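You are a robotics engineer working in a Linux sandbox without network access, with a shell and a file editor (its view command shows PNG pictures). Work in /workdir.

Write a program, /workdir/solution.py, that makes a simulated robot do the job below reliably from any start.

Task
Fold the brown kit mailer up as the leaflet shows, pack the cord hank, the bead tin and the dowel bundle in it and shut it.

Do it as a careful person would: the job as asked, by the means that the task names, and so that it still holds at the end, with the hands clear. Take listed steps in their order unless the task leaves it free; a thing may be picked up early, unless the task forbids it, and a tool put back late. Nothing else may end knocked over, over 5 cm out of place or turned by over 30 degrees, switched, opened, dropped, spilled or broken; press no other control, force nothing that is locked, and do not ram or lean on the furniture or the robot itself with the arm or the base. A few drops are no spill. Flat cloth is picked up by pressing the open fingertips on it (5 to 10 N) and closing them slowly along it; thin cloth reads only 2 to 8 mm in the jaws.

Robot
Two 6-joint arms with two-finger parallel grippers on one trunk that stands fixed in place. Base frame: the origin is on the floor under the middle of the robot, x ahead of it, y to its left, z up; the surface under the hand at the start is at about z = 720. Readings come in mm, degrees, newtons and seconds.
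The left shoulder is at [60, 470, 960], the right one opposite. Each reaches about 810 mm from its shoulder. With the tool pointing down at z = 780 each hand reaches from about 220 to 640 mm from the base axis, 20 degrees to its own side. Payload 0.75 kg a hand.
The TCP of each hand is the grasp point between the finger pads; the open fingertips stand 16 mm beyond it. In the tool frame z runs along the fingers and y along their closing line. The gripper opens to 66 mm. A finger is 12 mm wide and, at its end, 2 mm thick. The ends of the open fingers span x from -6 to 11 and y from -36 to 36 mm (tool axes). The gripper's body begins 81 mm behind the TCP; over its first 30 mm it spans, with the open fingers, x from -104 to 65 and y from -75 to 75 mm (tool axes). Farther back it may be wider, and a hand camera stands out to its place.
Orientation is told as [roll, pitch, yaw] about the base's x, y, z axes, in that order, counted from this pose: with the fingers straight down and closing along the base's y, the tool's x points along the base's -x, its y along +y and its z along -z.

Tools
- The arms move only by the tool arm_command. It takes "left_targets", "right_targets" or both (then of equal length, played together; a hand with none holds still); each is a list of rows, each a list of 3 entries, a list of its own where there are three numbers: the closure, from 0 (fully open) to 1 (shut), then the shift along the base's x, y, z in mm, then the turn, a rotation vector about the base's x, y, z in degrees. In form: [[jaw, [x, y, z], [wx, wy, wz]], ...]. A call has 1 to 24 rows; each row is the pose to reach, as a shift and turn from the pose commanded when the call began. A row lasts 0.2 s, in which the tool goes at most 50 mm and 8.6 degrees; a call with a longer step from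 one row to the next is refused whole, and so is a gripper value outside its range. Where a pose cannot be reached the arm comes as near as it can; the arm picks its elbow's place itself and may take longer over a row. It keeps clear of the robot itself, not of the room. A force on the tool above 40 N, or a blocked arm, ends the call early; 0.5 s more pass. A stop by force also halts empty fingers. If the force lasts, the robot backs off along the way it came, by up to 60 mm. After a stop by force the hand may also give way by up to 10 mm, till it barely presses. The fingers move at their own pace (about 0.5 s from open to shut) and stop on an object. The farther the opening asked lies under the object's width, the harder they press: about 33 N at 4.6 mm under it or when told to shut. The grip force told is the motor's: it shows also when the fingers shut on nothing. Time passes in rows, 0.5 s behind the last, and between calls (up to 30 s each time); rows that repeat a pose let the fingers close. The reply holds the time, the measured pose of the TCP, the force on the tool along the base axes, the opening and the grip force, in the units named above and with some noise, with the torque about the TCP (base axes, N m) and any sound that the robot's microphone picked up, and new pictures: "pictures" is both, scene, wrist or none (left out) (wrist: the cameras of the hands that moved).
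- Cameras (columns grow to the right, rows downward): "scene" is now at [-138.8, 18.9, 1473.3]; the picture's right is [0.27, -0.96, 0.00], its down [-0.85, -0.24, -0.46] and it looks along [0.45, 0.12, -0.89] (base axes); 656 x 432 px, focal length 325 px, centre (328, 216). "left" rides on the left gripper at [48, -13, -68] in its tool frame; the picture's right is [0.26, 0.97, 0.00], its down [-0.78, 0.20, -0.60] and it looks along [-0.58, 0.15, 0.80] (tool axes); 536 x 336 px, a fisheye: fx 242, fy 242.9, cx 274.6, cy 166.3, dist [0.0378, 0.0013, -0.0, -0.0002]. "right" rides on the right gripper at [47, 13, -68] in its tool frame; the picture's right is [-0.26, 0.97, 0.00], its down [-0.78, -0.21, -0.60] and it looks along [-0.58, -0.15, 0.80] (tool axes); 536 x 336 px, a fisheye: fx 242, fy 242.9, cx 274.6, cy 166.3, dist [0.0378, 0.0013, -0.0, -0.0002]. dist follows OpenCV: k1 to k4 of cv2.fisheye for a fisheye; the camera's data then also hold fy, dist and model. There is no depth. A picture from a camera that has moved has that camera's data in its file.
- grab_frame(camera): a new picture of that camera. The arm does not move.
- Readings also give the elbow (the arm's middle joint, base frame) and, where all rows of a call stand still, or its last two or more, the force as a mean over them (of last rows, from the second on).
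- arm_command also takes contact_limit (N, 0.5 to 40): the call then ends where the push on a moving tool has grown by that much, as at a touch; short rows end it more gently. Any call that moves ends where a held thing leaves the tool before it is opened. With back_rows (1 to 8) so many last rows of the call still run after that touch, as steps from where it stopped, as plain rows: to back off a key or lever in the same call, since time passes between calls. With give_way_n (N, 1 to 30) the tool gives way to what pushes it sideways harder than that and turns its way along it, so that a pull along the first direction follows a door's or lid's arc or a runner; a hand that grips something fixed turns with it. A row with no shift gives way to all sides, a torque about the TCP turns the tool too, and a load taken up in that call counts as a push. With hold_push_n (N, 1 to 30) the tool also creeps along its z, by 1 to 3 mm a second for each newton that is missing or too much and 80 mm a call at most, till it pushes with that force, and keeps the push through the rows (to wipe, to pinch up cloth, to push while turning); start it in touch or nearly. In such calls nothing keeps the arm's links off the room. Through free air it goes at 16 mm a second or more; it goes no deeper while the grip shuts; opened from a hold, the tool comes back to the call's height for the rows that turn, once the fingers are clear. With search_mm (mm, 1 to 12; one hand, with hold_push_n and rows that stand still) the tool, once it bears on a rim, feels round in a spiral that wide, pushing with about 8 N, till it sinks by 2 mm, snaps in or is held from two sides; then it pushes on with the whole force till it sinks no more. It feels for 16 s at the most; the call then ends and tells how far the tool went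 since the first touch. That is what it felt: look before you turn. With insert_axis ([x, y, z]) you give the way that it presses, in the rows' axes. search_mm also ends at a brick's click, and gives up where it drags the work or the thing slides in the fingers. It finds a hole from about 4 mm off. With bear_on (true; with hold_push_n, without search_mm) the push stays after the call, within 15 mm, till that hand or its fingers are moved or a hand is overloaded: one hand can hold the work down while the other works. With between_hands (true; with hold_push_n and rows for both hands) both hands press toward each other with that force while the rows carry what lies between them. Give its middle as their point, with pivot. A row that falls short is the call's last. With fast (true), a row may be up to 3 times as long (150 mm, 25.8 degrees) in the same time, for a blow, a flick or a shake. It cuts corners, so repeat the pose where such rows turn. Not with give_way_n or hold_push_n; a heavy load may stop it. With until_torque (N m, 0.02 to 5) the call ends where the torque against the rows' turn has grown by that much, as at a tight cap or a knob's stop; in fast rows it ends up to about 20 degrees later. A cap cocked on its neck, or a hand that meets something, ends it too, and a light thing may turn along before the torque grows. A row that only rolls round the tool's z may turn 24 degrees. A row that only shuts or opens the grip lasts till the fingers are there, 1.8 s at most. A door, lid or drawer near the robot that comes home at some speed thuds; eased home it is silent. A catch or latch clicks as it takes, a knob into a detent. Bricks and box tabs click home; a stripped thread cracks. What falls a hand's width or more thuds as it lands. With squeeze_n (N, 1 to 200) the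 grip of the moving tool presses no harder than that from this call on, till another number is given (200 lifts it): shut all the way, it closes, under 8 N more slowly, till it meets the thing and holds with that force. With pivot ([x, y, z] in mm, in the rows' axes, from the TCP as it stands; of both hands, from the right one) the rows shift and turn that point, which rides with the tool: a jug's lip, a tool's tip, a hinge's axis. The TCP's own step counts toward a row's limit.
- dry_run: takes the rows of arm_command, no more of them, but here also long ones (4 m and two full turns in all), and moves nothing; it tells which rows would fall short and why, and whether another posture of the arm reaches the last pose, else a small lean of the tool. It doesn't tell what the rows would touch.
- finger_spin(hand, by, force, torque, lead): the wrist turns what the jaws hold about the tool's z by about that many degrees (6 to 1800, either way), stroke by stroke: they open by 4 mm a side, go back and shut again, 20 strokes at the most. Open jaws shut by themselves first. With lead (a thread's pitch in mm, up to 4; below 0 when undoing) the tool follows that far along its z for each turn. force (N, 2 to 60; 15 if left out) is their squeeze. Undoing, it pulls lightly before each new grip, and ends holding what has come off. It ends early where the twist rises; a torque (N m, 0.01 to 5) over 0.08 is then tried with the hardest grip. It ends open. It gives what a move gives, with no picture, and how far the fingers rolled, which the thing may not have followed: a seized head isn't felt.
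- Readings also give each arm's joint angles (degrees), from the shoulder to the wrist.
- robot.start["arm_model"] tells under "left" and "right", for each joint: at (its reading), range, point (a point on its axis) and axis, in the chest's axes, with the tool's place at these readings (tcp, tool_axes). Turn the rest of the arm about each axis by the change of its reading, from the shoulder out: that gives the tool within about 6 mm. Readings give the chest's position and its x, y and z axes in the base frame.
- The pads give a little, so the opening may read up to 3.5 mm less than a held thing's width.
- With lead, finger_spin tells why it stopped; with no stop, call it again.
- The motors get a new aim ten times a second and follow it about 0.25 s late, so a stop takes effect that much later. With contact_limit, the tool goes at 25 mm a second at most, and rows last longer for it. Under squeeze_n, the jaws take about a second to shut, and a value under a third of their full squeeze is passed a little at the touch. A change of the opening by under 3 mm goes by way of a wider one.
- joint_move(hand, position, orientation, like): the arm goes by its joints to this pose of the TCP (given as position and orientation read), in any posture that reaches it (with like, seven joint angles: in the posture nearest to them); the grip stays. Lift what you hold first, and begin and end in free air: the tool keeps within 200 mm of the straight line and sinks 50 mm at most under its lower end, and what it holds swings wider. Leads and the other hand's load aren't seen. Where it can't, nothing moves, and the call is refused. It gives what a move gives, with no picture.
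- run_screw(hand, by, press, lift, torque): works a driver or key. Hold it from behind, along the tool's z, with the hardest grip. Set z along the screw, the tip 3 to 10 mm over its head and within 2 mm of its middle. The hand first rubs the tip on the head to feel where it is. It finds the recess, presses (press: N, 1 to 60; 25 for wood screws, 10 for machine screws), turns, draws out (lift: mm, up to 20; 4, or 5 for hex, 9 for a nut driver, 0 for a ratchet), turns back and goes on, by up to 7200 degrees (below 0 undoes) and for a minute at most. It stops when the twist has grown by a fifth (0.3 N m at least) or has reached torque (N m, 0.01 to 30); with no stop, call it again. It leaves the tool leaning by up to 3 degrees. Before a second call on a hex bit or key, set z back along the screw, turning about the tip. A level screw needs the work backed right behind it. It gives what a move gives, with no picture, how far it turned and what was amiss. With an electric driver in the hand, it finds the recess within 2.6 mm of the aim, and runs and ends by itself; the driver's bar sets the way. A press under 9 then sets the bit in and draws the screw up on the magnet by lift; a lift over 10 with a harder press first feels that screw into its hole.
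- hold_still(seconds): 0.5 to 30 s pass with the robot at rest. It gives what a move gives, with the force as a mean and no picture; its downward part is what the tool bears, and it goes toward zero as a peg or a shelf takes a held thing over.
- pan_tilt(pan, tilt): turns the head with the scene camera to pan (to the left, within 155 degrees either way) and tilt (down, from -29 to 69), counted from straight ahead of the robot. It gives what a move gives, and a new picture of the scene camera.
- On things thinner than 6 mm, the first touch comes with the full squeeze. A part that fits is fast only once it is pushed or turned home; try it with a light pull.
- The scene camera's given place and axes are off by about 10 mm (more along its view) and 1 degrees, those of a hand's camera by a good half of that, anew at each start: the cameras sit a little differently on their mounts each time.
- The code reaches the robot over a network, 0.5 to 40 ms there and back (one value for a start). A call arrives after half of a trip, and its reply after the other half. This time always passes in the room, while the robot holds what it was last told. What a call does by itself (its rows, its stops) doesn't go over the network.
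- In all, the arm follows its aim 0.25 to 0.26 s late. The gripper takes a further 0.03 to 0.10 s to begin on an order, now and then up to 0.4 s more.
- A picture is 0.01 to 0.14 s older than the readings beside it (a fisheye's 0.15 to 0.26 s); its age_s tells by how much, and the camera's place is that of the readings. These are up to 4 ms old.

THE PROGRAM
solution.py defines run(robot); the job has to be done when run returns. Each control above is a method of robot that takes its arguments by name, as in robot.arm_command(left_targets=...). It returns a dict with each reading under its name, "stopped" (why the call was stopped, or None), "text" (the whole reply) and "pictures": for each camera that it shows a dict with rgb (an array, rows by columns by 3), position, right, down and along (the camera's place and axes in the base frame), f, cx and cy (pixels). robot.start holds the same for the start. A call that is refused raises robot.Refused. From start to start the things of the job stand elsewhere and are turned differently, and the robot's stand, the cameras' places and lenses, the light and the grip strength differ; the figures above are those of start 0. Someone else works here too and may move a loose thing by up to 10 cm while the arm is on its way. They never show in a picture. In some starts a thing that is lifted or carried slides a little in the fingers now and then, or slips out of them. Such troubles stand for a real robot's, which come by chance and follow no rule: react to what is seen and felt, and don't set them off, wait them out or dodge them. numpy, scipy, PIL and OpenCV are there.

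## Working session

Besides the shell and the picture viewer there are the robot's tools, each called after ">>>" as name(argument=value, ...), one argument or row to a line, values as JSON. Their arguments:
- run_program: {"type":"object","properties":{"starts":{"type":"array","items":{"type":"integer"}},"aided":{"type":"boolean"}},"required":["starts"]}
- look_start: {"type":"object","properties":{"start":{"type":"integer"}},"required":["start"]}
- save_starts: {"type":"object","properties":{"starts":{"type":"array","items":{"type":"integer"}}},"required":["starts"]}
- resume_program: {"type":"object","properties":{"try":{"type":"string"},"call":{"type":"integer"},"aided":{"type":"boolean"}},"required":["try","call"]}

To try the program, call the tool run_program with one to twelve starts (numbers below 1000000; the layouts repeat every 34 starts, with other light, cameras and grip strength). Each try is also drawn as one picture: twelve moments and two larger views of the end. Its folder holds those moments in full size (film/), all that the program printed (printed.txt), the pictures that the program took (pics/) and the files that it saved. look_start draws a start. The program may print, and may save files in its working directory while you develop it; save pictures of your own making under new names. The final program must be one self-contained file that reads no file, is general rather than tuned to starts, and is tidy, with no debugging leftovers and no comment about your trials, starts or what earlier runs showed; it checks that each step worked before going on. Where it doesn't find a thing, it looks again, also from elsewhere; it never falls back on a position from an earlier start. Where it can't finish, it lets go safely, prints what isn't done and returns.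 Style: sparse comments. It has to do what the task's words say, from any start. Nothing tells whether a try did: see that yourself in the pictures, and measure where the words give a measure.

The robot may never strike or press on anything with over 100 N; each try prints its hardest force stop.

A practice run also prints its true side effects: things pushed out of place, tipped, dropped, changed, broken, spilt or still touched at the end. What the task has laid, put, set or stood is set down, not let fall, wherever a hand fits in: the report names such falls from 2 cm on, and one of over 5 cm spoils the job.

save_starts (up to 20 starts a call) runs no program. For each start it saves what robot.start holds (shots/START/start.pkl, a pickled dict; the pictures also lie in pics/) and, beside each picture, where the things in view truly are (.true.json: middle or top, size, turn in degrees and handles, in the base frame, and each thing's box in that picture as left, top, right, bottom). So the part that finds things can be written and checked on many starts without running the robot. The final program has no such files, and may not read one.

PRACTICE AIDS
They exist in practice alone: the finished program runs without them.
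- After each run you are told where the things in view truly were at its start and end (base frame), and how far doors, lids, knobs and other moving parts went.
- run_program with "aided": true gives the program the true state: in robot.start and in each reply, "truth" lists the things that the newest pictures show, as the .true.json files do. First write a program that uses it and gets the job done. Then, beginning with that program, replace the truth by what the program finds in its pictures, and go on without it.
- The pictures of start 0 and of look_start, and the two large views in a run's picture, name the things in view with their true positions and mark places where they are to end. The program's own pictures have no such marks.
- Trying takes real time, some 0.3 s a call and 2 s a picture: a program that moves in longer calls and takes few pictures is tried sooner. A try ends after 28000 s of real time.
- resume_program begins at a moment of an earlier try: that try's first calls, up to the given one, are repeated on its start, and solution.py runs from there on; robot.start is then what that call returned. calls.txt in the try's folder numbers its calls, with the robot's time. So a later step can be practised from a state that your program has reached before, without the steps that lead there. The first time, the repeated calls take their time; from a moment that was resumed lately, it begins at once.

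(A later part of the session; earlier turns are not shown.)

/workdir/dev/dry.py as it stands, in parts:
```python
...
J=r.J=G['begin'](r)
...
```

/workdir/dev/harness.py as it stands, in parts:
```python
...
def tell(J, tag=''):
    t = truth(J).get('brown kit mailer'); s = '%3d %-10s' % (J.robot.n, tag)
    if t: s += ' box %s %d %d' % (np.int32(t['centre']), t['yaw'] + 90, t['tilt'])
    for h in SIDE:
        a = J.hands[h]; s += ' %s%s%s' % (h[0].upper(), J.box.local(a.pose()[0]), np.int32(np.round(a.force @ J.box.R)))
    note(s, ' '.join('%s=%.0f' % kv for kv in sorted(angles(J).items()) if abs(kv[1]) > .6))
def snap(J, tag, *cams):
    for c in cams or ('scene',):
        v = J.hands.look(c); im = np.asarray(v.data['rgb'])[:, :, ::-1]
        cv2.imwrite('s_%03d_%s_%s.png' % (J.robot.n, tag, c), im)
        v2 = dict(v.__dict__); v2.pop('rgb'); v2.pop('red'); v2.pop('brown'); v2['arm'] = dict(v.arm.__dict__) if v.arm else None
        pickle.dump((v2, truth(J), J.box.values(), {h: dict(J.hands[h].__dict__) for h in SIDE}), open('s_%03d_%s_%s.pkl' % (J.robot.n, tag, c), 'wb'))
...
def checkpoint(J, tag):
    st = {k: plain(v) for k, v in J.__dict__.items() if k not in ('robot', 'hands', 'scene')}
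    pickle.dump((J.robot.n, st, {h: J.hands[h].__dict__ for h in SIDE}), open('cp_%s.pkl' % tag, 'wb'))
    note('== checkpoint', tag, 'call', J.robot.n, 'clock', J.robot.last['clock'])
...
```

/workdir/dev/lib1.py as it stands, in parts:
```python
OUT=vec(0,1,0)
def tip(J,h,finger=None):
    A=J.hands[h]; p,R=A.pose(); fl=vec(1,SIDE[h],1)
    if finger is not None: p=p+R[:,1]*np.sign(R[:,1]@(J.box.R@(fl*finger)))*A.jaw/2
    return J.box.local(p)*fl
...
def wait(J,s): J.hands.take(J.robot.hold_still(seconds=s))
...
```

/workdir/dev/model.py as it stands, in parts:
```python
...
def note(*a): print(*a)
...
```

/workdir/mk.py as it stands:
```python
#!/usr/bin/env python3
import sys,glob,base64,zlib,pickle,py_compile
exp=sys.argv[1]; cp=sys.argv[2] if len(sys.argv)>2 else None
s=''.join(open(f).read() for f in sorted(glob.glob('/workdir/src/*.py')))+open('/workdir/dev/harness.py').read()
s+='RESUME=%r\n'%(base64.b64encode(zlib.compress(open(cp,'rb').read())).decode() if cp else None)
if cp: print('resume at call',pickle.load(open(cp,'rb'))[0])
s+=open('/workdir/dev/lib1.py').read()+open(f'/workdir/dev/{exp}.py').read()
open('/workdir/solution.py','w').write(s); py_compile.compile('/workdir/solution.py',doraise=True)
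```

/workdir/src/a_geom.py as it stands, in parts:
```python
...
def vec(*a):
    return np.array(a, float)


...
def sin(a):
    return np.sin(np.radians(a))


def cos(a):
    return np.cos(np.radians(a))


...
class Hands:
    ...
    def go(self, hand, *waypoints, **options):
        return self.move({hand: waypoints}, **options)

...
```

>>> resume_program(
  try="043_start14",
  call=160,
  aided=true,
)

```text
start 14: the program ran to its end; ended at 328 s after 17 calls; force stops 0; side effects: kit box is still touched; picture: runs/045_start14/film.png
truly, at the start (base frame, mm): brown kit mailer middle [343.0, 16.0, 721.0], turned -91.0 degrees; cord hank middle [587.0, 211.0, 730.0], turned -115.0 degrees; brown kit mailer inside top [347.0, 16.0, 723.0], turned -91.0 degrees; bead tin middle [462.0, 215.0, 730.0], turned 17.0 degrees; dowel bundle middle [479.0, -205.0, 728.0], turned -31.0 degrees; brown kit mailer right back ear middle [423.0, -99.0, 721.0], turned to 0.0 degrees (shut 90.0, open 0.0); brown kit mailer right outer wall middle [341.0, -107.0, 721.0], turned to -0.0 degrees (shut 90.0, open 0.0); brown kit mailer right wall top middle [340.0, -139.0, 721.0], turned to 0.0 degrees (shut 90.0, open 0.0); brown kit mailer right inner wall middle [339.0, -171.0, 721.0], turned to 0.0 degrees (shut 90.0, open 0.0); brown kit mailer right lid wing middle [506.0, -91.0, 721.0], turned to 0.0 degrees (shut 90.0, open 0.0); brown kit mailer back wall middle [427.0, 14.0, 721.0], turned to -0.0 degrees (shut 90.0, open 0.0); brown kit mailer right front ear middle [259.0, -96.0, 721.0], turned to -0.0 degrees (shut 90.0, open 0.0); brown kit mailer left wall top middle [347.0, 171.0, 721.0], turned to 0.0 degrees (shut 90.0, open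 0.0); brown kit mailer left inner wall middle [347.0, 202.0, 721.0], turned to 0.0 degrees (shut 90.0, open 0.0); brown kit mailer left outer wall middle [346.0, 138.0, 721.0], turned to -0.0 degrees (shut 90.0, open 0.0); brown kit mailer lid middle [508.0, 12.0, 721.0], turned to -0.0 degrees (shut 90.0, open 0.0)
truly, at the end (base frame, mm): brown kit mailer middle [410.0, 9.0, 721.0], turned -88.0 degrees; brown kit mailer inside top [414.0, 9.0, 723.0], turned -88.0 degrees; bead tin middle [477.0, 213.0, 730.0], turned 23.0 degrees; dowel bundle middle [515.0, -209.0, 728.0], turned -42.0 degrees; brown kit mailer left front ear middle [373.0, 98.0, 751.0], turned to 87.4 degrees (shut 90.0, open 0.0); brown kit mailer left back ear middle [440.0, 102.0, 752.0], turned to 84.2 degrees (shut 90.0, open 0.0); brown kit mailer front wall middle [353.0, 6.0, 750.0], turned to 84.6 degrees (shut 90.0, open 0.0); brown kit mailer left outer wall middle [404.0, 131.0, 722.0], turned to 0.2 degrees (shut 90.0, open 0.0); brown kit mailer back wall middle [468.0, 11.0, 750.0], turned to 81.7 degrees (shut 90.0, open 0.0); brown kit mailer right inner wall middle [414.0, -98.0, 789.0], turned to 62.1 degrees (shut 90.0, open 0.0); brown kit mailer right wall top middle [415.0, -121.0, 770.0], turned to 33.6 degrees (shut 90.0, open 0.0); brown kit mailer left wall top middle [403.0, 163.0, 722.0], turned to -0.8 degrees (shut 90.0, open 0.0); brown kit mailer right lid wing middle [475.0, -90.0, 832.0], turned to 20.7 degrees (shut 90.0, open 0.0); brown kit mailer lid middle [479.0, 12.0, 831.0], turned to 0.9 degrees (shut 90.0, open 0.0); brown kit mailer left lid wing middle [474.0, 115.0, 832.0], turned to 0.1 degrees (shut 90.0, open 0.0); brown kit mailer right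 outer wall middle [414.0, -103.0, 744.0], turned to 51.2 degrees (shut 90.0, open 0.0)
truly, parts that move: brown kit mailer right back ear turns from 90 (shut) to 0 (open) degrees: 0 at the start, 0 to 92.1 on the way, 89.3 at the end; brown kit mailer right outer wall turns from 90 (shut) to 0 (open) degrees: -0 at the start, -0 to 90.5 on the way, 51.2 at the end; brown kit mailer right wall top turns from 90 (shut) to 0 (open) degrees: 0 at the start, 0 to 65.8 on the way, 33.6 at the end; brown kit mailer right inner wall turns from 90 (shut) to 0 (open) degrees: 0 at the start, 0 to 117.2 on the way, 62.1 at the end; brown kit mailer right lid wing turns from 90 (shut) to 0 (open) degrees: 0 at the start, 0 to 20.8 on the way, 20.7 at the end; brown kit mailer back wall turns from 90 (shut) to 0 (open) degrees: -0 at the start, -0 to 83 on the way, 81.7 at the end; brown kit mailer right front ear turns from 90 (shut) to 0 (open) degrees: -0 at the start, -0 to 90.1 on the way, 89.4 at the end; brown kit mailer left wall top turns from 90 (shut) to 0 (open) degrees: 0 at the start, -0.8 to 0 on the way, -0.8 at the end
```

```bash
cd /workdir; cut -c1-260 $(ls -d runs/* | tail -1)/out.txt
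```

```text
161 press      box [409   9 721] 2 0 L[ 1.1 42.4  3.7][-7  8 27] R[ -1.8 -81.5  78.2][-5 -5  6] B=81 F=86 lBE=84 lFE=87 lT=-1 rBE=89 rFE=90 rI=48 rO=90 rT=6 rW=21
       in [-1.8 81.5 78.2] out [-1.8 81.5 78.2] gap 0.0 0.0
162 press      box [409   9 721] 2 0 L[ 1.1 42.4  3.7][-7  9 28] R[ -3.3 -78.4  71.8][-2 -3  8] B=81 F=86 lBE=84 lFE=87 lT=-1 rBE=90 rFE=90 rI=66 rO=90 rT=12 rW=21
       in [-3.3 78.4 71.8] out [-3.3 78.4 71.8] gap 0.0 0.0
163 press      box [409   9 721] 2 0 L[ 1.2 42.4  3.7][-6  9 27] R[ -3.2 -78.2  62.8][-5 -5 13] B=81 F=86 lBE=84 lFE=87 lT=-1 rBE=90 rFE=90 rI=101 rO=90 rT=14 rW=21
       in [-3.2 78.2 62.8] out [-3.2 78.2 62.8] gap 0.0 0.0
164 press      box [409   9 721] 2 0 L[ 1.2 42.4  3.7][-4  7 26] R[ -3.3 -74.8  59.4][-3 -2 15] B=81 F=86 lBE=84 lFE=87 lT=-1 rBE=90 rFE=90 rI=76 rO=90 rT=52 rW=21
       in [-3.3 74.8 59.4] out [-3.3 74.8 59.4] gap 0.0 0.1
165 press      box [409   9 721] 2 0 L[ 1.3 42.4  3.6][-5  7 27] R[ -3.4 -74.2  58.5][ 1  0 19] B=81 F=86 lBE=84 lFE=87 lT=-1 rBE=90 rFE=90 rI=72 rO=90 rT=60 rW=21
       in [-3.4 74.2 58.5] out [-3.4 74.2 58.5] gap 0.0 0.0
166 dwelt      box [409   9 721] 2 0 L[ 1.4 42.3  3.6][-6  8 27] R[ -3.4 -74.3  58. ][ 1  1 19] B=82 F=86 lBE=84 lFE=87 lT=-1 rBE=90 rFE=90 rI=65 rO=90 rT=66 rW=21
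       in [-3.4 74.3 58. ] out [-3.4 74.3 58. ] gap 0.0 0.0
167 off        box [409   9 721] 2 0 L[ 1.3 42.2  3.7][-5  9 28] R[   0.  -151.    82.6][ 8  4 -7] B=82 F=86 lBE=84 lFE=87 lT=-1 rBE=85 rFE=83 rI=50 rO=51 rT=33 rW=21
       in [  0.  151.   82.6] out [  0.  151.   82.6] gap 0.3 0.0
== checkpoint side3 call 167 clock 313.5
168 beside     box [409   9 721] 2 0 L[ 1.4 42.1  3.7][-5  7 27] R[  -1.8 -159.4   75.2][ 8  7 -4] B=82 F=86 lBE=84 lFE=87 lT=-1 rBE=85 rFE=83 rI=50 rO=51 rT=33 rW=21
       in [ -1.6 134.9  80.2] out [ -2.  183.8  70.1] gap 50.2 0.1
169 roll       box [409   9 721] 2 0 L[ 1.4 42.1  3.7][-5  6 27] R[   0.9 -133.    73.5][-7 -6  2] B=82 F=86 lBE=84 lFE=87 lT=-1 rBE=85 rFE=83 rI=53 rO=53 rT=34 rW=21
       in [  0.7 108.5  78.6] out [  1.  157.4  68.4] gap 50.2 0.0
170 roll       box [409   9 721] 2 0 L[ 1.4 42.   3.7][-6  7 27] R[   1.6 -106.2   62. ][-6 -6  2] B=82 F=85 lBE=84 lFE=87 lT=-1 rBE=85 rFE=86 rI=64 rO=70 rT=42 rW=21
       in [ 1.6 81.7 67.2] out [  1.7 130.6  56.9] gap 50.2 0.1
171 roll       box [409   9 721] 2 0 L[ 1.5 42.   3.7][-5  7 28] R[  1.4 -82.5  44.4][-5 -8  4] B=83 F=85 lBE=84 lFE=87 lT=-1 rBE=92 rFE=88 rI=73 rO=84 rT=48 rW=21
       in [ 1.4 59.  49.3] out [  1.5 106.   39.4] gap 48.0 0.5
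172 roll       box [409   9 721] 2 0 L[ 1.5 42.   3.7][-4  7 27] R[  0.3 -77.9  28.8][-6 -7  4] B=82 F=85 lBE=84 lFE=87 lT=-1 rBE=88 rFE=89 rI=87 rO=85 rT=49 rW=21
       in [ 0.3 56.2 32.6] out [ 0.3 99.6 25. ] gap 44.2 0.4
173 roll       box [409   9 721] 2 0 L[ 1.4 41.8  3.7][-5  7 27] R[  1.8 -83.   23.4][-5 -8  4] B=82 F=85 lBE=84 lFE=87 lT=-1 rBE=89 rFE=89 rI=94 rO=88 rT=58 rW=21
       in [ 1.9 67.  24.9] out [ 1.8 98.9 22. ] gap 30.7 0.9
174 shut       box [409   9 721] 2 0 L[ 1.6 41.8  3.7][-4  7 27] R[  2.9 -92.2  21.3][-5 -7  6] B=82 F=85 lBE=84 lFE=87 lT=-1 rBE=90 rFE=90 rI=117 rO=90 rT=62 rW=21
       in [ 2.9 92.2 21.3] out [ 2.9 92.2 21.3] gap 8.6 17.7
== checkpoint shut call 174 clock 323.9
175 open       box [410   9 721] 2 0 L[ 1.6 41.7  3.8][-5  7 27] R[  2.5 -91.7  21.4][1 1 1] B=82 F=85 lBE=84 lFE=87 lT=-1 rBE=89 rFE=89 rI=107 rO=89 rT=57 rW=21
       in [ 2.4 76.7 22. ] out [  2.6 106.7  20.8] gap 29.8 0.4
176 up         box [410   9 721] 2 0 L[ 1.6 41.6  3.9][-4  7 26] R[ -18.6 -170.9  131.1][ 8  7 -5] B=82 F=85 Lid=1 lBE=84 lFE=87 lT=-1 rI=62 rO=51 rT=34 rW=21
       in [-18.7 156.2 133.7] out [-18.6 185.7 128.5] gap 29.4 0.1
== checkpoint side4 call 177 clock 327.6
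```

```bash
cd /workdir; cat > dev/x18.py <<'EOF'
def main(J):
    H=J.hands; P=J.pose; h='right'; o='left'
    IN=-OUT
    def T(y,z,jaw,lean,pitch,fy=0,fz=0): return P(h,(0,y,z),lean,pitch,0,jaw,push=(0,-fy,-fz),finger=IN)
    def say(tag):
        tell(J,tag); note('       in',tip(J,h,IN),'out',tip(J,h,OUT),'gap',H[h].gap,J.robot.last['right_grasp_force'])
    H.go(h,T(160,100,0,25,0),T(140,72,0,50,0),free=True)
    H.go(h,T(110,72,0,50,0),T(82,70,0,50,0,1.5,1),step=10); say('raised')
    for w in ((79,62,0,50,0,2.5,8),(78,58,0,50,0,2.5,14),(78,56,0,50,0,2.5,20)):
        H.go(h,T(*w),step=4,swing=4); say('press')
    wait(J,3); say('dwelt')
    H.go(h,T(80,60,0,50,0,1,2),T(82,68,0,50,0),T(110,78,0,45,0),T(150,85,0,45,0),step=15); say('off')
    checkpoint(J,'side3')
    H.go(h,T(150,90,50,15,0),T(135,82,50,12,22),free=True); say('beside')
    for w in ((107,74,50,12,22),(80,62,50,12,22,0,1),(57,46,46,12,22,0,2),(57,32,42,10,22,0,2),(66,24,32,5,22,0,1)):
        H.go(h,T(*w),step=8,swing=4,squeeze_n=15); say('roll')
    def C(y,z,jaw): return P(h,(0,y,z),3,22,0,jaw)
    H.go(h,C(89,20,0),rest=5); say('shut')
    checkpoint(J,'shut')
    H.go(h,C(89,20,30),rest=2); say('open')
    H.go(h,C(89,90,30),P(h,(-20,170,130),10,10,0,30)); say('up')
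    snap(J,'up','scene')
    checkpoint(J,'side4')
EOF
./mk.py x18 runs/045_start14/cp_side4.pkl; python3 dev/dry.py
```

```text
resume at call 177
call 188 hands 23 apart
call 189 hands 14 apart
call 190 hands 8 apart
call 191 hands 11 apart
call 192 hands 11 apart
dry run ok, 24 s
```

>>> resume_program(
  try="045_start14",
  call=177,
  aided=true,
)

```text
start 14: the program ran to its end; ended at 354 s after 17 calls; force stops 1, the hardest at 40 N; side effects: kit box left back ear is still touched; kit box right side is still touched; kit box right roll is still touched; kit box right inner is still touched; kit box left side is still touched; picture: runs/046_start14/film.png
truly, at the start (base frame, mm): brown kit mailer middle [343.0, 16.0, 721.0], turned -91.0 degrees; cord hank middle [587.0, 211.0, 730.0], turned -115.0 degrees; brown kit mailer inside top [347.0, 16.0, 723.0], turned -91.0 degrees; bead tin middle [462.0, 215.0, 730.0], turned 17.0 degrees; dowel bundle middle [479.0, -205.0, 728.0], turned -31.0 degrees; brown kit mailer right back ear middle [423.0, -99.0, 721.0], turned to 0.0 degrees (shut 90.0, open 0.0); brown kit mailer right outer wall middle [341.0, -107.0, 721.0], turned to -0.0 degrees (shut 90.0, open 0.0); brown kit mailer right wall top middle [340.0, -139.0, 721.0], turned to 0.0 degrees (shut 90.0, open 0.0); brown kit mailer right inner wall middle [339.0, -171.0, 721.0], turned to 0.0 degrees (shut 90.0, open 0.0); brown kit mailer right lid wing middle [506.0, -91.0, 721.0], turned to 0.0 degrees (shut 90.0, open 0.0); brown kit mailer back wall middle [427.0, 14.0, 721.0], turned to -0.0 degrees (shut 90.0, open 0.0); brown kit mailer right front ear middle [259.0, -96.0, 721.0], turned to -0.0 degrees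 (shut 90.0, open 0.0); brown kit mailer left wall top middle [347.0, 171.0, 721.0], turned to 0.0 degrees (shut 90.0, open 0.0); brown kit mailer left inner wall middle [347.0, 202.0, 721.0], turned to 0.0 degrees (shut 90.0, open 0.0); brown kit mailer left outer wall middle [346.0, 138.0, 721.0], turned to -0.0 degrees (shut 90.0, open 0.0); brown kit mailer lid middle [508.0, 12.0, 721.0], turned to -0.0 degrees (shut 90.0, open 0.0)
truly, at the end (base frame, mm): brown kit mailer middle [393.0, -60.0, 780.0], turned -88.0 degrees; brown kit mailer inside top [397.0, -59.0, 781.0], turned -88.0 degrees; bead tin middle [480.0, 212.0, 730.0], turned 27.0 degrees; brown kit mailer right inner wall middle [398.0, -155.0, 883.0], turned to 90.0 degrees (shut 90.0, open 0.0); brown kit mailer left outer wall middle [389.0, 51.0, 729.0], turned to 18.1 degrees (shut 90.0, open 0.0); brown kit mailer right wall top middle [398.0, -181.0, 871.0], turned to 24.7 degrees (shut 90.0, open 0.0); brown kit mailer left back ear middle [433.0, 49.0, 754.0], turned to 47.5 degrees (shut 90.0, open 0.0); brown kit mailer right outer wall middle [397.0, -161.0, 846.0], turned to 18.8 degrees (shut 90.0, open 0.0); brown kit mailer left wall top middle [388.0, 82.0, 723.0], turned to 6.2 degrees (shut 90.0, open 0.0); brown kit mailer right front ear middle [362.0, -127.0, 852.0], turned to 82.5 degrees (shut 90.0, open 0.0); brown kit mailer left front ear middle [355.0, 40.0, 759.0], turned to 69.3 degrees (shut 90.0, open 0.0); brown kit mailer right back ear middle [434.0, -124.0, 852.0], turned to 84.7 degrees (shut 90.0, open 0.0); brown kit mailer left inner wall middle [387.0, 114.0, 723.0], turned to 4.6 degrees (shut 90.0, open 0.0); brown kit mailer left lid wing middle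 [470.0, 85.0, 822.0], turned to 0.1 degrees (shut 90.0, open 0.0); brown kit mailer right lid wing middle [471.0, -94.0, 923.0], turned to 18.9 degrees (shut 90.0, open 0.0); brown kit mailer back wall middle [454.0, -44.0, 803.0], turned to 76.7 degrees (shut 90.0, open 0.0)
truly, parts that move: brown kit mailer right back ear turns from 90 (shut) to 0 (open) degrees: 0 at the start, 0 to 127.1 on the way, 84.7 at the end; brown kit mailer right outer wall turns from 90 (shut) to 0 (open) degrees: -0 at the start, -0 to 90.5 on the way, 18.8 at the end; brown kit mailer right wall top turns from 90 (shut) to 0 (open) degrees: 0 at the start, 0 to 65.8 on the way, 24.7 at the end; brown kit mailer right inner wall turns from 90 (shut) to 0 (open) degrees: 0 at the start, 0 to 117.2 on the way, 90 at the end; brown kit mailer right lid wing turns from 90 (shut) to 0 (open) degrees: 0 at the start, 0 to 20.8 on the way, 18.9 at the end; brown kit mailer back wall turns from 90 (shut) to 0 (open) degrees: -0 at the start, -0 to 89 on the way, 76.7 at the end; brown kit mailer right front ear turns from 90 (shut) to 0 (open) degrees: -0 at the start, -0 to 90.1 on the way, 82.5 at the end; brown kit mailer left wall top turns from 90 (shut) to 0 (open) degrees: 0 at the start, -0.8 to 6.2 on the way, 6.2 at the end
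```

```bash
cd /workdir; cut -c1-260 $(ls -d runs/* | tail -1)/out.txt
```

```text
179 raised     box [410   9 721] 2 0 L[ 1.8 41.6  3.9][-5  6 27] R[ -3.9 -77.3  69. ][-8 -4  3] B=82 F=84 lBE=84 lFE=87 lT=-1 rBE=85 rFE=85 rI=69 rO=65 rT=38 rW=21
       in [-3.9 77.3 69. ] out [-3.9 77.3 69. ] gap 0.0 21.0
180 press      box [410   9 721] 2 0 L[ 1.9 41.6  3.9][-3  5 26] R[ -5.9 -71.5  61.4][-4 -1 10] B=82 F=84 lBE=84 lFE=87 lT=-1 rBE=96 rFE=85 rI=77 rO=68 rT=39 rW=21
       in [-5.9 71.5 61.4] out [-5.9 71.5 61.4] gap 0.0 21.4
181 press      box [410   9 721] 2 0 L[ 1.9 41.5  3.8][-3  5 25] R[ -6.  -68.4  59.8][ 0  1 16] B=83 F=84 lBE=84 lFE=87 lT=-1 rBE=102 rFE=86 rI=82 rO=71 rT=34 rW=21
       in [-6.  68.4 59.8] out [-6.  68.4 59.8] gap 0.0 21.6
182 press      box [410   8 721] 2 0 L[ 1.9 41.4  3.8][-3  4 25] R[ -6.1 -67.1  59.2][-4  1 24] B=84 F=84 lBE=84 lFE=87 lT=-1 rBE=106 rFE=86 rI=85 rO=73 rT=31 rW=21
       in [-6.1 67.1 59.2] out [-6.1 67.1 59.2] gap 0.0 21.5
183 dwelt      box [410   8 721] 2 0 L[ 1.9 41.2  3.8][-3  5 26] R[ -6.2 -66.9  58. ][-2  3 22] B=86 F=84 lBE=84 lFE=87 lT=-1 rBE=106 rFE=86 rI=86 rO=74 rT=31 rW=21
       in [-6.2 66.9 58. ] out [-6.2 66.9 58. ] gap 0.0 21.0
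184 off        box [410   8 721] 2 0 L[ 1.9 41.4  3.7][-5  7 27] R[  -0.6 -151.2   83.3][ 8  4 -8] B=82 F=84 lBE=84 lFE=87 lT=-1 rBE=85 rFE=83 rI=62 rO=48 rT=34 rW=21
       in [ -0.6 151.2  83.3] out [ -0.6 151.2  83.3] gap 0.0 21.3
== checkpoint side3 call 184 clock 339.7
185 beside     box [410   8 721] 2 0 L[ 2.  41.3  3.8][-4  7 26] R[  -4.  -160.5   74.2][ 8  6 -5] B=82 F=84 lBE=84 lFE=87 lT=-1 rBE=85 rFE=83 rI=62 rO=48 rT=34 rW=21
       in [ -4.  136.   79.3] out [ -4.1 185.   69.2] gap 50.2 0.1
186 roll       box [410   8 721] 2 0 L[ 2.  41.3  3.8][-4  5 27] R[   0.9 -133.1   68.9][-6 -6  2] B=82 F=84 lBE=84 lFE=87 lT=-1 rBE=85 rFE=83 rI=64 rO=50 rT=34 rW=21
       in [  0.8 108.6  74.1] out [  1.  157.5  63.8] gap 50.2 0.0
187 roll       box [410   8 721] 2 0 L[ 2.  41.3  3.8][-4  6 26] R[   1.4 -105.7   57. ][-5 -7  5] B=82 F=83 lBE=84 lFE=87 lT=-1 rBE=95 rFE=85 rI=75 rO=69 rT=40 rW=21
       in [ 1.3 81.2 62.3] out [  1.4 130.1  51.8] gap 50.2 0.1
188 roll       box [410   8 721] 2 0 L[ 2.  41.3  3.7][-4  6 26] R[  4.5 -78.5  47. ][-5 -7 12] B=89 F=83 Lid=-2 lBE=84 lFE=87 rBE=127 rFE=88 rI=85 rO=84 rT=30 rW=18
       in [ 4.7 56.1 52. ] out [  4.4 100.9  41.9] gap 49.0 6.9
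   !! 189 ['stopped in row 2 (right hand): the force on the tool passed its limit at 40 N (the readings are from after the stop); the commanded pose is now the measured one']
189 roll       box [411   8 721] 3 0 L[ 2.8 41.6  4. ][-1  1  4] R[  6.4 -77.5  44.8][ 3  2 -1] B=82 F=83 lBE=84 lFE=87 lT=-1 rBE=88 rFE=87 rI=63 rO=77 rT=26 rW=19
       in [ 6.6 56.9 48.8] out [ 6.2 98.1 40.7] gap 60.8 0.8
190 roll       box [412   9 721] 3 0 L[ 3.4 42.1  4.3][0 1 2] R[  7.8 -83.6  34.9][ -6 -10   7] B=82 F=83 lBE=84 lFE=87 lT=-1 rBE=86 rFE=86 rI=96 rO=73 rT=10 rW=19
       in [ 7.7 67.7 36.4] out [ 7.8 99.6 33.3] gap 52.2 14.7
191 shut       box [412   9 721] 3 0 L[ 3.4 42.   4.4][0 0 2] R[  7.9 -88.5  32.4][-4 -7  4] B=82 F=83 lBE=84 lFE=87 lT=-1 rBE=85 rFE=85 rI=99 rO=69 rT=13 rW=19
       in [ 7.9 88.5 32.4] out [ 7.9 88.5 32.4] gap 51.5 13.6
== checkpoint shut call 191 clock 350.9
192 open       box [412   9 722] 3 0 L[ 3.5 42.   4.4][0 0 2] R[  8.2 -88.9  32.2][1 2 0] B=82 F=83 lBE=84 lFE=87 lT=-1 rBE=85 rFE=85 rI=99 rO=68 rT=14 rW=19
       in [ 8.2 73.9 33.1] out [  8.3 103.8  31.2] gap 51.5 13.8
193 up         box [393 -59 780] 2 29 L[ 2.3 33.3 12.9][ 0 -1  4] R[ -18.5 -162.8  138.5][ 9  9 -6] lBE=48 lFE=69 lI=5 lO=18 lT=6 rBE=85 rFE=82 rI=90 rO=19 rT=25 rW=19
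       in [-18.6 148.1 141.3] out [-18.4 177.6 135.6] gap 52.5 15.6
== checkpoint side4 call 194 clock 354.4
```

```bash
cd /workdir; cat > dev/x18.py <<'EOF'
def main(J):
    H=J.hands; P=J.pose; h='right'; o='left'
    IN=-OUT
    def T(y,z,jaw,lean,pitch,fy=0,fz=0,finger=IN): return P(h,(0,y,z),lean,pitch,0,jaw,push=(0,-fy,-fz),finger=finger)
    def O(*a): return T(*a,finger=OUT)
    def say(tag):
        tell(J,tag); note('       in',tip(J,h,IN),'out',tip(J,h,OUT),'gap',H[h].gap,J.robot.last['right_grasp_force'])
    H.go(h,T(93,76,0,48,0,1.5),T(92,72,0,50,0,3.5,0),step=4); say('raised')
    for w in ((87,68,0,50,0,3.5,6),(83,62,0,50,0,3,13),(82,58,0,50,0,2.5,20)):
        H.go(h,T(*w),step=4,swing=4); say('press')
    wait(J,3); say('dwelt')
    H.go(h,T(82,60,0,50,0,1,2),T(84,68,0,50,0),T(110,78,0,45,0),T(150,85,0,45,0),step=15); say('off')
    checkpoint(J,'side3')
    H.go(h,O(165,50,60,45,0),O(140,34,60,45,0),free=True); say('beside')
    def A(b,r=46): return P(h,(0,93.2+r*cos(b)+1.4*sin(b),1.4+r*sin(b)),45,0,0,60,push=2.5*vec(0,-sin(b),cos(b)),finger=OUT)
    H.go(h,A(50),A(65),A(80),A(89),step=10); say('up')
    for w in ((96,47,52,20,0,2.5),(96,42,48,12,15,2.5),(96,28,44,8,22,2.5,1),(96,22,30,4,22,2,1)):
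        H.go(h,O(*w),step=8,swing=5,squeeze_n=15); say('roll')
    def C(y,z,jaw): return P(h,(0,y,z),3,22,0,jaw)
    H.go(h,C(89,20,0),rest=5); say('shut')
    checkpoint(J,'shut')
    H.go(h,C(89,20,30),rest=2); say('open')
    H.go(h,C(89,90,30),P(h,(-20,170,130),10,10,0,30)); say('up')
    snap(J,'up','scene')
    checkpoint(J,'side4')
EOF
./mk.py x18 runs/043_start14/cp_side2.pkl; python3 dev/dry.py
```

```text
resume at call 160
call 170 hands 21 apart
call 171 hands 8 apart
call 172 hands 6 apart
call 173 hands 11 apart
call 174 hands 11 apart
dry run ok, 21 s
```

>>> resume_program(
  try="043_start14",
  call=160,
  aided=true,
)

```text
start 14: the program ran to its end; ended at 327 s after 16 calls; force stops 0; side effects: none; picture: runs/047_start14/film.png
truly, at the start (base frame, mm): brown kit mailer middle [343.0, 16.0, 721.0], turned -91.0 degrees; cord hank middle [587.0, 211.0, 730.0], turned -115.0 degrees; brown kit mailer inside top [347.0, 16.0, 723.0], turned -91.0 degrees; bead tin middle [462.0, 215.0, 730.0], turned 17.0 degrees; dowel bundle middle [479.0, -205.0, 728.0], turned -31.0 degrees; brown kit mailer right back ear middle [423.0, -99.0, 721.0], turned to 0.0 degrees (shut 90.0, open 0.0); brown kit mailer right outer wall middle [341.0, -107.0, 721.0], turned to -0.0 degrees (shut 90.0, open 0.0); brown kit mailer right wall top middle [340.0, -139.0, 721.0], turned to 0.0 degrees (shut 90.0, open 0.0); brown kit mailer right inner wall middle [339.0, -171.0, 721.0], turned to 0.0 degrees (shut 90.0, open 0.0); brown kit mailer right lid wing middle [506.0, -91.0, 721.0], turned to 0.0 degrees (shut 90.0, open 0.0); brown kit mailer back wall middle [427.0, 14.0, 721.0], turned to -0.0 degrees (shut 90.0, open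 0.0); brown kit mailer right front ear middle [259.0, -96.0, 721.0], turned to -0.0 degrees (shut 90.0, open 0.0); brown kit mailer left wall top middle [347.0, 171.0, 721.0], turned to 0.0 degrees (shut 90.0, open 0.0); brown kit mailer left inner wall middle [347.0, 202.0, 721.0], turned to 0.0 degrees (shut 90.0, open 0.0); brown kit mailer left outer wall middle [346.0, 138.0, 721.0], turned to -0.0 degrees (shut 90.0, open 0.0); brown kit mailer lid middle [508.0, 12.0, 721.0], turned to -0.0 degrees (shut 90.0, open 0.0)
truly, at the end (base frame, mm): brown kit mailer middle [410.0, 10.0, 721.0], turned -87.0 degrees; brown kit mailer inside top [414.0, 10.0, 723.0], turned -87.0 degrees; bead tin middle [477.0, 213.0, 730.0], turned 23.0 degrees; dowel bundle middle [515.0, -209.0, 728.0], turned -42.0 degrees; brown kit mailer left front ear middle [373.0, 99.0, 751.0], turned to 87.4 degrees (shut 90.0, open 0.0); brown kit mailer left back ear middle [441.0, 104.0, 753.0], turned to 84.2 degrees (shut 90.0, open 0.0); brown kit mailer front wall middle [353.0, 7.0, 750.0], turned to 84.0 degrees (shut 90.0, open 0.0); brown kit mailer back wall middle [469.0, 12.0, 750.0], turned to 80.6 degrees (shut 90.0, open 0.0); brown kit mailer left outer wall middle [405.0, 132.0, 722.0], turned to 0.7 degrees (shut 90.0, open 0.0); brown kit mailer right inner wall middle [415.0, -95.0, 789.0], turned to 52.9 degrees (shut 90.0, open 0.0); brown kit mailer left wall top middle [403.0, 164.0, 722.0], turned to -0.8 degrees (shut 90.0, open 0.0); brown kit mailer right lid wing middle [479.0, -89.0, 832.0], turned to 20.7 degrees (shut 90.0, open 0.0); brown kit mailer right wall top middle [416.0, -119.0, 770.0], turned to 42.5 degrees (shut 90.0, open 0.0); brown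 kit mailer lid middle [482.0, 13.0, 831.0], turned to 0.8 degrees (shut 90.0, open 0.0); brown kit mailer left lid wing middle [477.0, 116.0, 831.0], turned to 0.1 degrees (shut 90.0, open 0.0); brown kit mailer left inner wall middle [402.0, 196.0, 723.0], turned to 0.7 degrees (shut 90.0, open 0.0)
truly, parts that move: brown kit mailer right back ear turns from 90 (shut) to 0 (open) degrees: 0 at the start, 0 to 92.7 on the way, 89.1 at the end; brown kit mailer right outer wall turns from 90 (shut) to 0 (open) degrees: -0 at the start, -0 to 90.6 on the way, 88.3 at the end; brown kit mailer right wall top turns from 90 (shut) to 0 (open) degrees: 0 at the start, 0 to 78.1 on the way, 42.5 at the end; brown kit mailer right inner wall turns from 90 (shut) to 0 (open) degrees: 0 at the start, 0 to 105.4 on the way, 52.9 at the end; brown kit mailer right lid wing turns from 90 (shut) to 0 (open) degrees: 0 at the start, 0 to 20.8 on the way, 20.7 at the end; brown kit mailer back wall turns from 90 (shut) to 0 (open) degrees: -0 at the start, -0 to 81.1 on the way, 80.6 at the end; brown kit mailer right front ear turns from 90 (shut) to 0 (open) degrees: -0 at the start, -0 to 92.8 on the way, 89.2 at the end; brown kit mailer left wall top turns from 90 (shut) to 0 (open) degrees: 0 at the start, -0.8 to 0 on the way, -0.8 at the end
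```

```bash
cd /workdir; cut -c1-260 $(ls -d runs/* | tail -1)/out.txt
```

```text
161 raised     box [409   9 721] 2 0 L[ 1.1 42.4  3.7][-7  8 27] R[ -1.9 -85.5  77. ][ 2 -1  6] B=81 F=86 lBE=84 lFE=87 lT=-1 rBE=89 rFE=89 rI=52 rO=87 rT=8 rW=21
       in [-1.9 85.5 77. ] out [-1.9 85.5 77. ] gap 0.0 0.0
162 press      box [409   9 721] 2 0 L[ 1.1 42.4  3.7][-7  9 28] R[ -3.  -81.4  68.5][-1 -2  9] B=81 F=86 lBE=84 lFE=87 lT=-1 rBE=89 rFE=89 rI=82 rO=88 rT=14 rW=21
       in [-3.  81.4 68.5] out [-3.  81.4 68.5] gap 0.0 0.0
163 press      box [409   9 721] 2 0 L[ 1.2 42.4  3.7][-6  8 26] R[ -3.  -78.6  63.7][-5 -6 20] B=81 F=86 lBE=84 lFE=87 lT=-1 rBE=91 rFE=91 rI=92 rO=90 rT=18 rW=21
       in [-3.  78.6 63.7] out [-3.  78.6 63.7] gap 0.0 0.0
164 press      box [409   9 721] 2 0 L[ 1.3 42.3  3.7][-5  7 26] R[ -3.3 -77.8  58.8][-2 -3 25] B=81 F=86 lBE=84 lFE=87 lT=-1 rBE=89 rFE=89 rI=51 rO=86 rT=74 rW=21
       in [-3.3 77.8 58.8] out [-3.3 77.8 58.8] gap 0.0 0.1
165 dwelt      box [409   9 721] 2 0 L[ 1.3 42.2  3.6][-6  8 27] R[ -3.2 -77.4  58.5][-2 -2 23] B=81 F=86 lBE=84 lFE=87 lT=-1 rBE=89 rFE=89 rI=46 rO=87 rT=78 rW=21
       in [-3.2 77.4 58.5] out [-3.2 77.4 58.5] gap 0.0 0.1
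166 off        box [409   9 721] 2 0 L[ 1.3 42.2  3.7][-6  8 28] R[  -0.7 -152.2   82. ][ 9  4 -7] B=81 F=86 lBE=84 lFE=87 lT=-1 rBE=85 rFE=83 rI=48 rO=48 rT=42 rW=21
       in [ -0.7 152.2  82. ] out [ -0.7 152.2  82. ] gap 0.3 0.0
== checkpoint side3 call 166 clock 314.1
167 beside     box [409   9 721] 2 0 L[ 1.3 42.1  3.7][-6  7 28] R[  -2.3 -117.8   55.9][-7 -4  4] B=81 F=86 lBE=84 lFE=87 lT=-1 rBE=85 rFE=83 rI=52 rO=51 rT=46 rW=21
       in [-2.3 96.6 77.1] out [ -2.3 139.1  34.8] gap 60.2 0.0
168 up         box [409   9 721] 2 0 L[ 1.4 42.1  3.7][-5  8 27] R[ -0.8 -74.9  67.5][ -9 -10   5] B=81 F=84 lBE=84 lFE=87 lT=-1 rBE=91 rFE=91 rI=49 rO=90 rT=43 rW=21
       in [-0.8 53.7 88.7] out [-0.9 96.2 46.3] gap 60.8 0.7
169 roll       box [409   9 721] 2 0 L[ 1.4 42.1  3.7][-5  7 28] R[  0.  -72.4  55.5][-9 -8  2] B=81 F=84 Lid=1 lBE=84 lFE=87 rBE=91 rFE=92 rI=49 rO=91 rT=43 rW=21
       in [ 0.1 48.  64.5] out [-0.  96.8 46.6] gap 51.8 1.0
170 roll       box [409   9 721] 2 0 L[ 1.5 42.   3.7][-5  8 28] R[ -1.  -73.2  43.2][ 8  5 -5] B=81 F=84 lBE=84 lFE=87 lT=-1 rBE=92 rFE=93 rI=61 rO=91 rT=52 rW=21
       in [-1.  49.7 48. ] out [-1.  96.8 38.4] gap 48.6 1.4
171 roll       box [409   9 721] 2 0 L[ 1.5 42.   3.7][-5  8 28] R[  1.6 -75.4  30.8][ 0 -2  6] B=81 F=84 lBE=84 lFE=87 lT=-1 rBE=92 rFE=91 rI=72 rO=90 rT=59 rW=21
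       in [ 1.6 53.6 33.8] out [ 1.6 97.2 27.8] gap 44.2 1.2
172 roll       box [409   9 721] 2 0 L[ 1.5 42.   3.7][-5  7 27] R[  1.5 -82.6  22.7][ -7 -10   5] B=81 F=84 lBE=84 lFE=87 lT=-1 rBE=93 rFE=90 rI=86 rO=90 rT=67 rW=21
       in [ 1.5 67.6 23.6] out [ 1.4 97.6 21.8] gap 29.1 2.7
   !! 173 ['stopped in row 4 (right hand): the held thing left the tool; the commanded pose is now the measured one']
173 shut       box [409   9 721] 2 0 L[ 1.9 42.2  4. ][-4  7 27] R[  0.5 -91.1  16.8][5 7 1] B=81 F=84 lBE=84 lFE=87 lT=-1 rBE=90 rFE=89 rI=105 rO=90 rT=70 rW=21
       in [ 0.5 91.1 16.8] out [ 0.5 91.1 16.8] gap 12.2 13.9
== checkpoint shut call 173 clock 323.9
174 open       box [410   9 721] 2 0 L[ 1.9 42.   4.2][0 0 3] R[ -1.8 -84.7  23.2][ 3  4 -6] B=81 F=84 lBE=84 lFE=87 lT=-1 rBE=89 rFE=89 rI=89 rO=88 rT=65 rW=21
       in [-1.7 69.7 24.1] out [-1.8 99.7 22.3] gap 30.1 0.6
175 up         box [410  10 721] 3 0 L[ 2.2 41.5  5.2][0 0 1] R[ -16.3 -164.8  139.7][ 7  7 -4] B=81 F=84 Lid=1 lBE=84 lFE=87 lI=1 lO=1 lT=-1 rI=53 rT=42 rW=21
       in [-16.2 150.1 142.5] out [-16.4 179.5 136.9] gap 29.8 0.1
== checkpoint side4 call 176 clock 326.6
```

```bash
cd /workdir; python3 - <<'EOF'
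s=open('dev/x18.py').read()
s=s.replace("((87,68,0,50,0,3.5,6),(83,62,0,50,0,3,13),(82,58,0,50,0,2.5,20))","((87,68,0,48,0,3.5,6),(83,62,0,48,0,3,15),(82,56,0,48,0,2.5,23),(82,55,0,48,0,2.5,28))")
s=s.replace("H.go(h,C(89,20,0),rest=5); say('shut')","H.go(h,C(86,20,24)); say('mid'); H.go(h,C(86,20,0),rest=7); say('shut')")
s=s.replace("C(89,20,30)","C(86,20,30)").replace("C(89,90,30)","C(88,90,30)")
open('dev/x18.py','w').write(s)
EOF
./mk.py x18 runs/043_start14/cp_side2.pkl; python3 dev/dry.py
```

```text
resume at call 160
call 171 hands 21 apart
call 172 hands 8 apart
call 173 hands 6 apart
call 174 hands 8 apart
call 175 hands 8 apart
call 176 hands 8 apart
dry run ok, 23 s
```

>>> resume_program(
  try="043_start14",
  call=160,
  aided=true,
)

```text
start 14: the program ran to its end; ended at 331 s after 18 calls; force stops 0; side effects: none; picture: runs/048_start14/film.png
truly, at the start (base frame, mm): brown kit mailer middle [343.0, 16.0, 721.0], turned -91.0 degrees; cord hank middle [587.0, 211.0, 730.0], turned -115.0 degrees; brown kit mailer inside top [347.0, 16.0, 723.0], turned -91.0 degrees; bead tin middle [462.0, 215.0, 730.0], turned 17.0 degrees; dowel bundle middle [479.0, -205.0, 728.0], turned -31.0 degrees; brown kit mailer right back ear middle [423.0, -99.0, 721.0], turned to 0.0 degrees (shut 90.0, open 0.0); brown kit mailer right outer wall middle [341.0, -107.0, 721.0], turned to -0.0 degrees (shut 90.0, open 0.0); brown kit mailer right wall top middle [340.0, -139.0, 721.0], turned to 0.0 degrees (shut 90.0, open 0.0); brown kit mailer right inner wall middle [339.0, -171.0, 721.0], turned to 0.0 degrees (shut 90.0, open 0.0); brown kit mailer right lid wing middle [506.0, -91.0, 721.0], turned to 0.0 degrees (shut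 90.0, open 0.0); brown kit mailer back wall middle [427.0, 14.0, 721.0], turned to -0.0 degrees (shut 90.0, open 0.0); brown kit mailer right front ear middle [259.0, -96.0, 721.0], turned to -0.0 degrees (shut 90.0, open 0.0); brown kit mailer left wall top middle [347.0, 171.0, 721.0], turned to 0.0 degrees (shut 90.0, open 0.0); brown kit mailer left inner wall middle [347.0, 202.0, 721.0], turned to 0.0 degrees (shut 90.0, open 0.0); brown kit mailer left outer wall middle [346.0, 138.0, 721.0], turned to -0.0 degrees (shut 90.0, open 0.0); brown kit mailer lid middle [508.0, 12.0, 721.0], turned to -0.0 degrees (shut 90.0, open 0.0)
truly, at the end (base frame, mm): brown kit mailer middle [411.0, 10.0, 721.0], turned -87.0 degrees; brown kit mailer inside top [415.0, 10.0, 723.0], turned -87.0 degrees; bead tin middle [477.0, 213.0, 730.0], turned 23.0 degrees; dowel bundle middle [515.0, -209.0, 728.0], turned -42.0 degrees; brown kit mailer left front ear middle [373.0, 99.0, 751.0], turned to 87.4 degrees (shut 90.0, open 0.0); brown kit mailer left back ear middle [441.0, 103.0, 752.0], turned to 84.2 degrees (shut 90.0, open 0.0); brown kit mailer front wall middle [354.0, 7.0, 750.0], turned to 84.0 degrees (shut 90.0, open 0.0); brown kit mailer back wall middle [469.0, 12.0, 750.0], turned to 81.1 degrees (shut 90.0, open 0.0); brown kit mailer left outer wall middle [405.0, 132.0, 722.0], turned to 0.7 degrees (shut 90.0, open 0.0); brown kit mailer right inner wall middle [416.0, -93.0, 786.0], turned to 58.2 degrees (shut 90.0, open 0.0); brown kit mailer left wall top middle [403.0, 164.0, 722.0], turned to -0.8 degrees (shut 90.0, open 0.0); brown kit mailer right wall top middle [417.0, -119.0, 770.0], turned to 45.0 degrees (shut 90.0, open 0.0);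 brown kit mailer right lid wing middle [479.0, -89.0, 832.0], turned to 20.7 degrees (shut 90.0, open 0.0); brown kit mailer lid middle [481.0, 13.0, 831.0], turned to 0.8 degrees (shut 90.0, open 0.0); brown kit mailer left lid wing middle [476.0, 116.0, 831.0], turned to 0.1 degrees (shut 90.0, open 0.0); brown kit mailer right outer wall middle [416.0, -102.0, 744.0], turned to 51.5 degrees (shut 90.0, open 0.0)
truly, parts that move: brown kit mailer right back ear turns from 90 (shut) to 0 (open) degrees: 0 at the start, 0 to 92.3 on the way, 89.2 at the end; brown kit mailer right outer wall turns from 90 (shut) to 0 (open) degrees: -0 at the start, -0 to 90.7 on the way, 51.5 at the end; brown kit mailer right wall top turns from 90 (shut) to 0 (open) degrees: 0 at the start, 0 to 82 on the way, 45 at the end; brown kit mailer right inner wall turns from 90 (shut) to 0 (open) degrees: 0 at the start, 0 to 109.4 on the way, 58.2 at the end; brown kit mailer right lid wing turns from 90 (shut) to 0 (open) degrees: 0 at the start, 0 to 20.8 on the way, 20.7 at the end; brown kit mailer back wall turns from 90 (shut) to 0 (open) degrees: -0 at the start, -0 to 81.7 on the way, 81.1 at the end; brown kit mailer right front ear turns from 90 (shut) to 0 (open) degrees: -0 at the start, -0 to 94 on the way, 89.2 at the end; brown kit mailer left wall top turns from 90 (shut) to 0 (open) degrees: 0 at the start, -0.8 to 0 on the way, -0.8 at the end
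```

```bash
cd /workdir; cut -c1-260 $(ls -d runs/* | tail -1)/out.txt
```

```text
161 raised     box [409   9 721] 2 0 L[ 1.1 42.4  3.7][-7  8 27] R[ -1.9 -85.5  77. ][ 2 -1  6] B=81 F=86 lBE=84 lFE=87 lT=-1 rBE=89 rFE=89 rI=52 rO=87 rT=8 rW=21
       in [-1.9 85.5 77. ] out [-1.9 85.5 77. ] gap 0.0 0.0
162 press      box [409   9 721] 2 0 L[ 1.1 42.4  3.7][-7  8 28] R[ -3.7 -82.   67.7][-2 -3  8] B=81 F=86 lBE=84 lFE=87 lT=-1 rBE=89 rFE=89 rI=86 rO=87 rT=14 rW=21
       in [-3.7 82.  67.7] out [-3.7 82.  67.7] gap 0.0 0.0
163 press      box [409   9 721] 2 0 L[ 1.2 42.4  3.7][-5  8 26] R[ -3.5 -79.   63.2][-4 -5 22] B=81 F=86 lBE=84 lFE=87 lT=-1 rBE=90 rFE=90 rI=98 rO=90 rT=15 rW=21
       in [-3.5 79.  63.2] out [-3.5 79.  63.2] gap 0.0 0.0
164 press      box [409   9 721] 2 0 L[ 1.3 42.3  3.7][-5  7 26] R[ -3.9 -77.4  58.1][-2 -3 29] B=81 F=86 lBE=84 lFE=87 lT=-1 rBE=89 rFE=89 rI=53 rO=87 rT=75 rW=21
       in [-3.9 77.4 58.1] out [-3.9 77.4 58.1] gap 0.0 0.1
165 press      box [409   9 721] 2 0 L[ 1.3 42.3  3.6][-6  7 26] R[ -3.8 -77.   57.8][ 0  0 34] B=81 F=86 lBE=84 lFE=87 lT=-1 rBE=89 rFE=89 rI=49 rO=87 rT=78 rW=21
       in [-3.8 77.  57.8] out [-3.8 77.  57.8] gap 0.0 0.0
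166 dwelt      box [409   9 721] 2 0 L[ 1.4 42.1  3.6][-5  7 27] R[ -3.8 -76.7  57.4][ 0  0 33] B=82 F=86 lBE=84 lFE=87 lT=-1 rBE=89 rFE=89 rI=44 rO=87 rT=82 rW=21
       in [-3.8 76.7 57.4] out [-3.8 76.7 57.4] gap 0.0 0.0
167 off        box [409   9 721] 2 0 L[ 1.3 42.1  3.7][-6  8 28] R[  -0.6 -152.    82. ][ 9  4 -7] B=82 F=86 lBE=84 lFE=87 lT=-1 rBE=85 rFE=83 rI=51 rO=48 rT=45 rW=21
       in [ -0.6 152.   82. ] out [ -0.6 152.   82. ] gap 0.3 0.0
== checkpoint side3 call 167 clock 315.1
168 beside     box [409   9 721] 2 0 L[ 1.3 42.1  3.7][-5  6 27] R[  -1.9 -117.1   54.8][-7 -3  5] B=82 F=86 lBE=84 lFE=87 lT=-1 rBE=85 rFE=83 rI=53 rO=50 rT=47 rW=21
       in [-1.9 95.9 76.1] out [ -1.9 138.3  33.6] gap 60.2 0.0
169 up         box [409   9 721] 2 0 L[ 1.4 42.1  3.7][-6  6 28] R[ -1.6 -75.   68.6][-9 -9  5] B=81 F=84 lBE=84 lFE=87 lT=-1 rBE=91 rFE=91 rI=51 rO=90 rT=45 rW=21
       in [-1.6 53.8 89.9] out [-1.7 96.1 47.4] gap 60.5 0.6
170 roll       box [409   9 721] 2 0 L[ 1.4 42.   3.7][-4  6 27] R[ -0.  -72.   56.1][ -8 -10   3] B=81 F=84 Lid=1 lBE=84 lFE=87 rBE=91 rFE=92 rI=51 rO=90 rT=45 rW=21
       in [ 0.1 47.6 65.1] out [-0.1 96.5 47.2] gap 52.8 1.0
171 roll       box [409   9 721] 2 0 L[ 1.5 42.   3.7][-5  7 28] R[ -1.2 -72.9  44.9][ 7  6 -5] B=81 F=84 lBE=84 lFE=87 lT=-1 rBE=92 rFE=94 rI=59 rO=91 rT=52 rW=21
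       in [-1.1 49.4 49.8] out [-1.2 96.4 40.1] gap 49.0 1.4
172 roll       box [409   9 721] 2 0 L[ 1.5 42.   3.7][-5  6 28] R[  2.6 -76.5  31.3][ 1 -2  6] B=81 F=84 lBE=84 lFE=87 lT=-1 rBE=92 rFE=92 rI=72 rO=91 rT=61 rW=21
       in [ 2.7 54.7 34.2] out [ 2.5 98.3 28.4] gap 42.6 1.8
   !! 173 ['stopped in row 2 (right hand): the held thing left the tool; the commanded pose is now the measured one']
173 roll       box [410   9 721] 2 0 L[ 2.  42.1  4.1][-1  0  5] R[  3.6 -82.4  24.9][ 0 -3  1] B=81 F=84 lBE=84 lFE=87 lT=-1 rBE=92 rFE=90 rI=83 rO=90 rT=68 rW=21
       in [ 3.6 67.5 25.9] out [ 3.5 97.4 23.9] gap 30.1 1.9
174 mid        box [410   9 721] 3 0 L[ 2.5 42.2  4.4][0 0 3] R[  4.3 -85.9  23.5][5 6 0] B=81 F=84 lBE=84 lFE=87 lT=-1 rBE=89 rFE=89 rI=90 rO=89 rT=71 rW=21
       in [ 4.3 73.9 24.3] out [ 4.2 97.9 22.8] gap 23.4 1.0
175 shut       box [411  10 721] 3 0 L[ 2.7 42.5  4.2][0 0 2] R[  3.5 -91.1  21.9][2 0 1] B=81 F=84 lBE=84 lFE=87 lT=-1 rBE=90 rFE=90 rI=109 rO=90 rT=69 rW=21
       in [ 3.5 91.1 21.9] out [ 3.5 91.1 21.9] gap 9.6 14.1
== checkpoint shut call 175 clock 327.9
176 open       box [410  10 721] 3 0 L[ 2.7 42.4  4.2][0 0 1] R[ -2.2 -85.8  21.7][ 0 -1  1] B=81 F=84 lBE=84 lFE=87 lT=-1 rBE=89 rFE=89 rI=93 rO=88 rT=65 rW=21
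       in [-2.2 70.8 22.4] out [ -2.1 100.7  20.9] gap 29.8 0.4
177 up         box [411  10 721] 3 0 L[ 2.2 41.4  5.1][-1  3  0] R[ -15.4 -164.8  137.1][ 8  6 -3] B=81 F=84 Lid=1 lBE=84 lFE=87 lO=1 lT=-1 rI=58 rO=52 rT=45 rW=21
       in [-15.3 150.  139.9] out [-15.4 179.5 134.3] gap 29.4 0.1
== checkpoint side4 call 178 clock 330.9
```

```bash
cd /workdir; cat > dev/x19.py <<'EOF'
def main(J):
    H=J.hands; P=J.pose; h='right'; o='left'
    def say(tag):
        tell(J,tag); note('       gap',H[h].gap,J.robot.last['right_grasp_force'])
    def C(y,z,jaw,d=0): return P(h,(3,y,z),3,22,0,jaw,push=(0,0,-d))
    H.go(h,C(91,22,0),rest=3); say('start')
    H.go(h,C(91,20,0,4),C(91,14,0,6),step=2); say('down15')
    H.go(h,C(91,14,0,0),C(91,14,22,0),C(91,45,22,0)); say('regrip')
    H.go(h,C(91,45,0,0),rest=6,squeeze_n=35); say('shut')
    for z,d in ((43,8),(38,14),(30,18),(20,18),(12,18)):
        H.go(h,C(91,z,0,d),step=2); say('down')
    H.go(h,C(91,20,0),C(91,20,30),rest=2); say('open')
    H.go(h,C(88,90,30)); say('up')
EOF
./mk.py x19 runs/048_start14/cp_shut.pkl; python3 dev/dry.py
```

```text
resume at call 175
call 176 hands 13 apart
call 177 hands 14 apart
call 178 hands 18 apart
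call 179 hands 18 apart
call 180 hands 18 apart
call 181 hands 17 apart
call 182 hands 15 apart
call 183 hands 14 apart
call 184 hands 14 apart
call 185 hands 14 apart
dry run ok, 14 s
```

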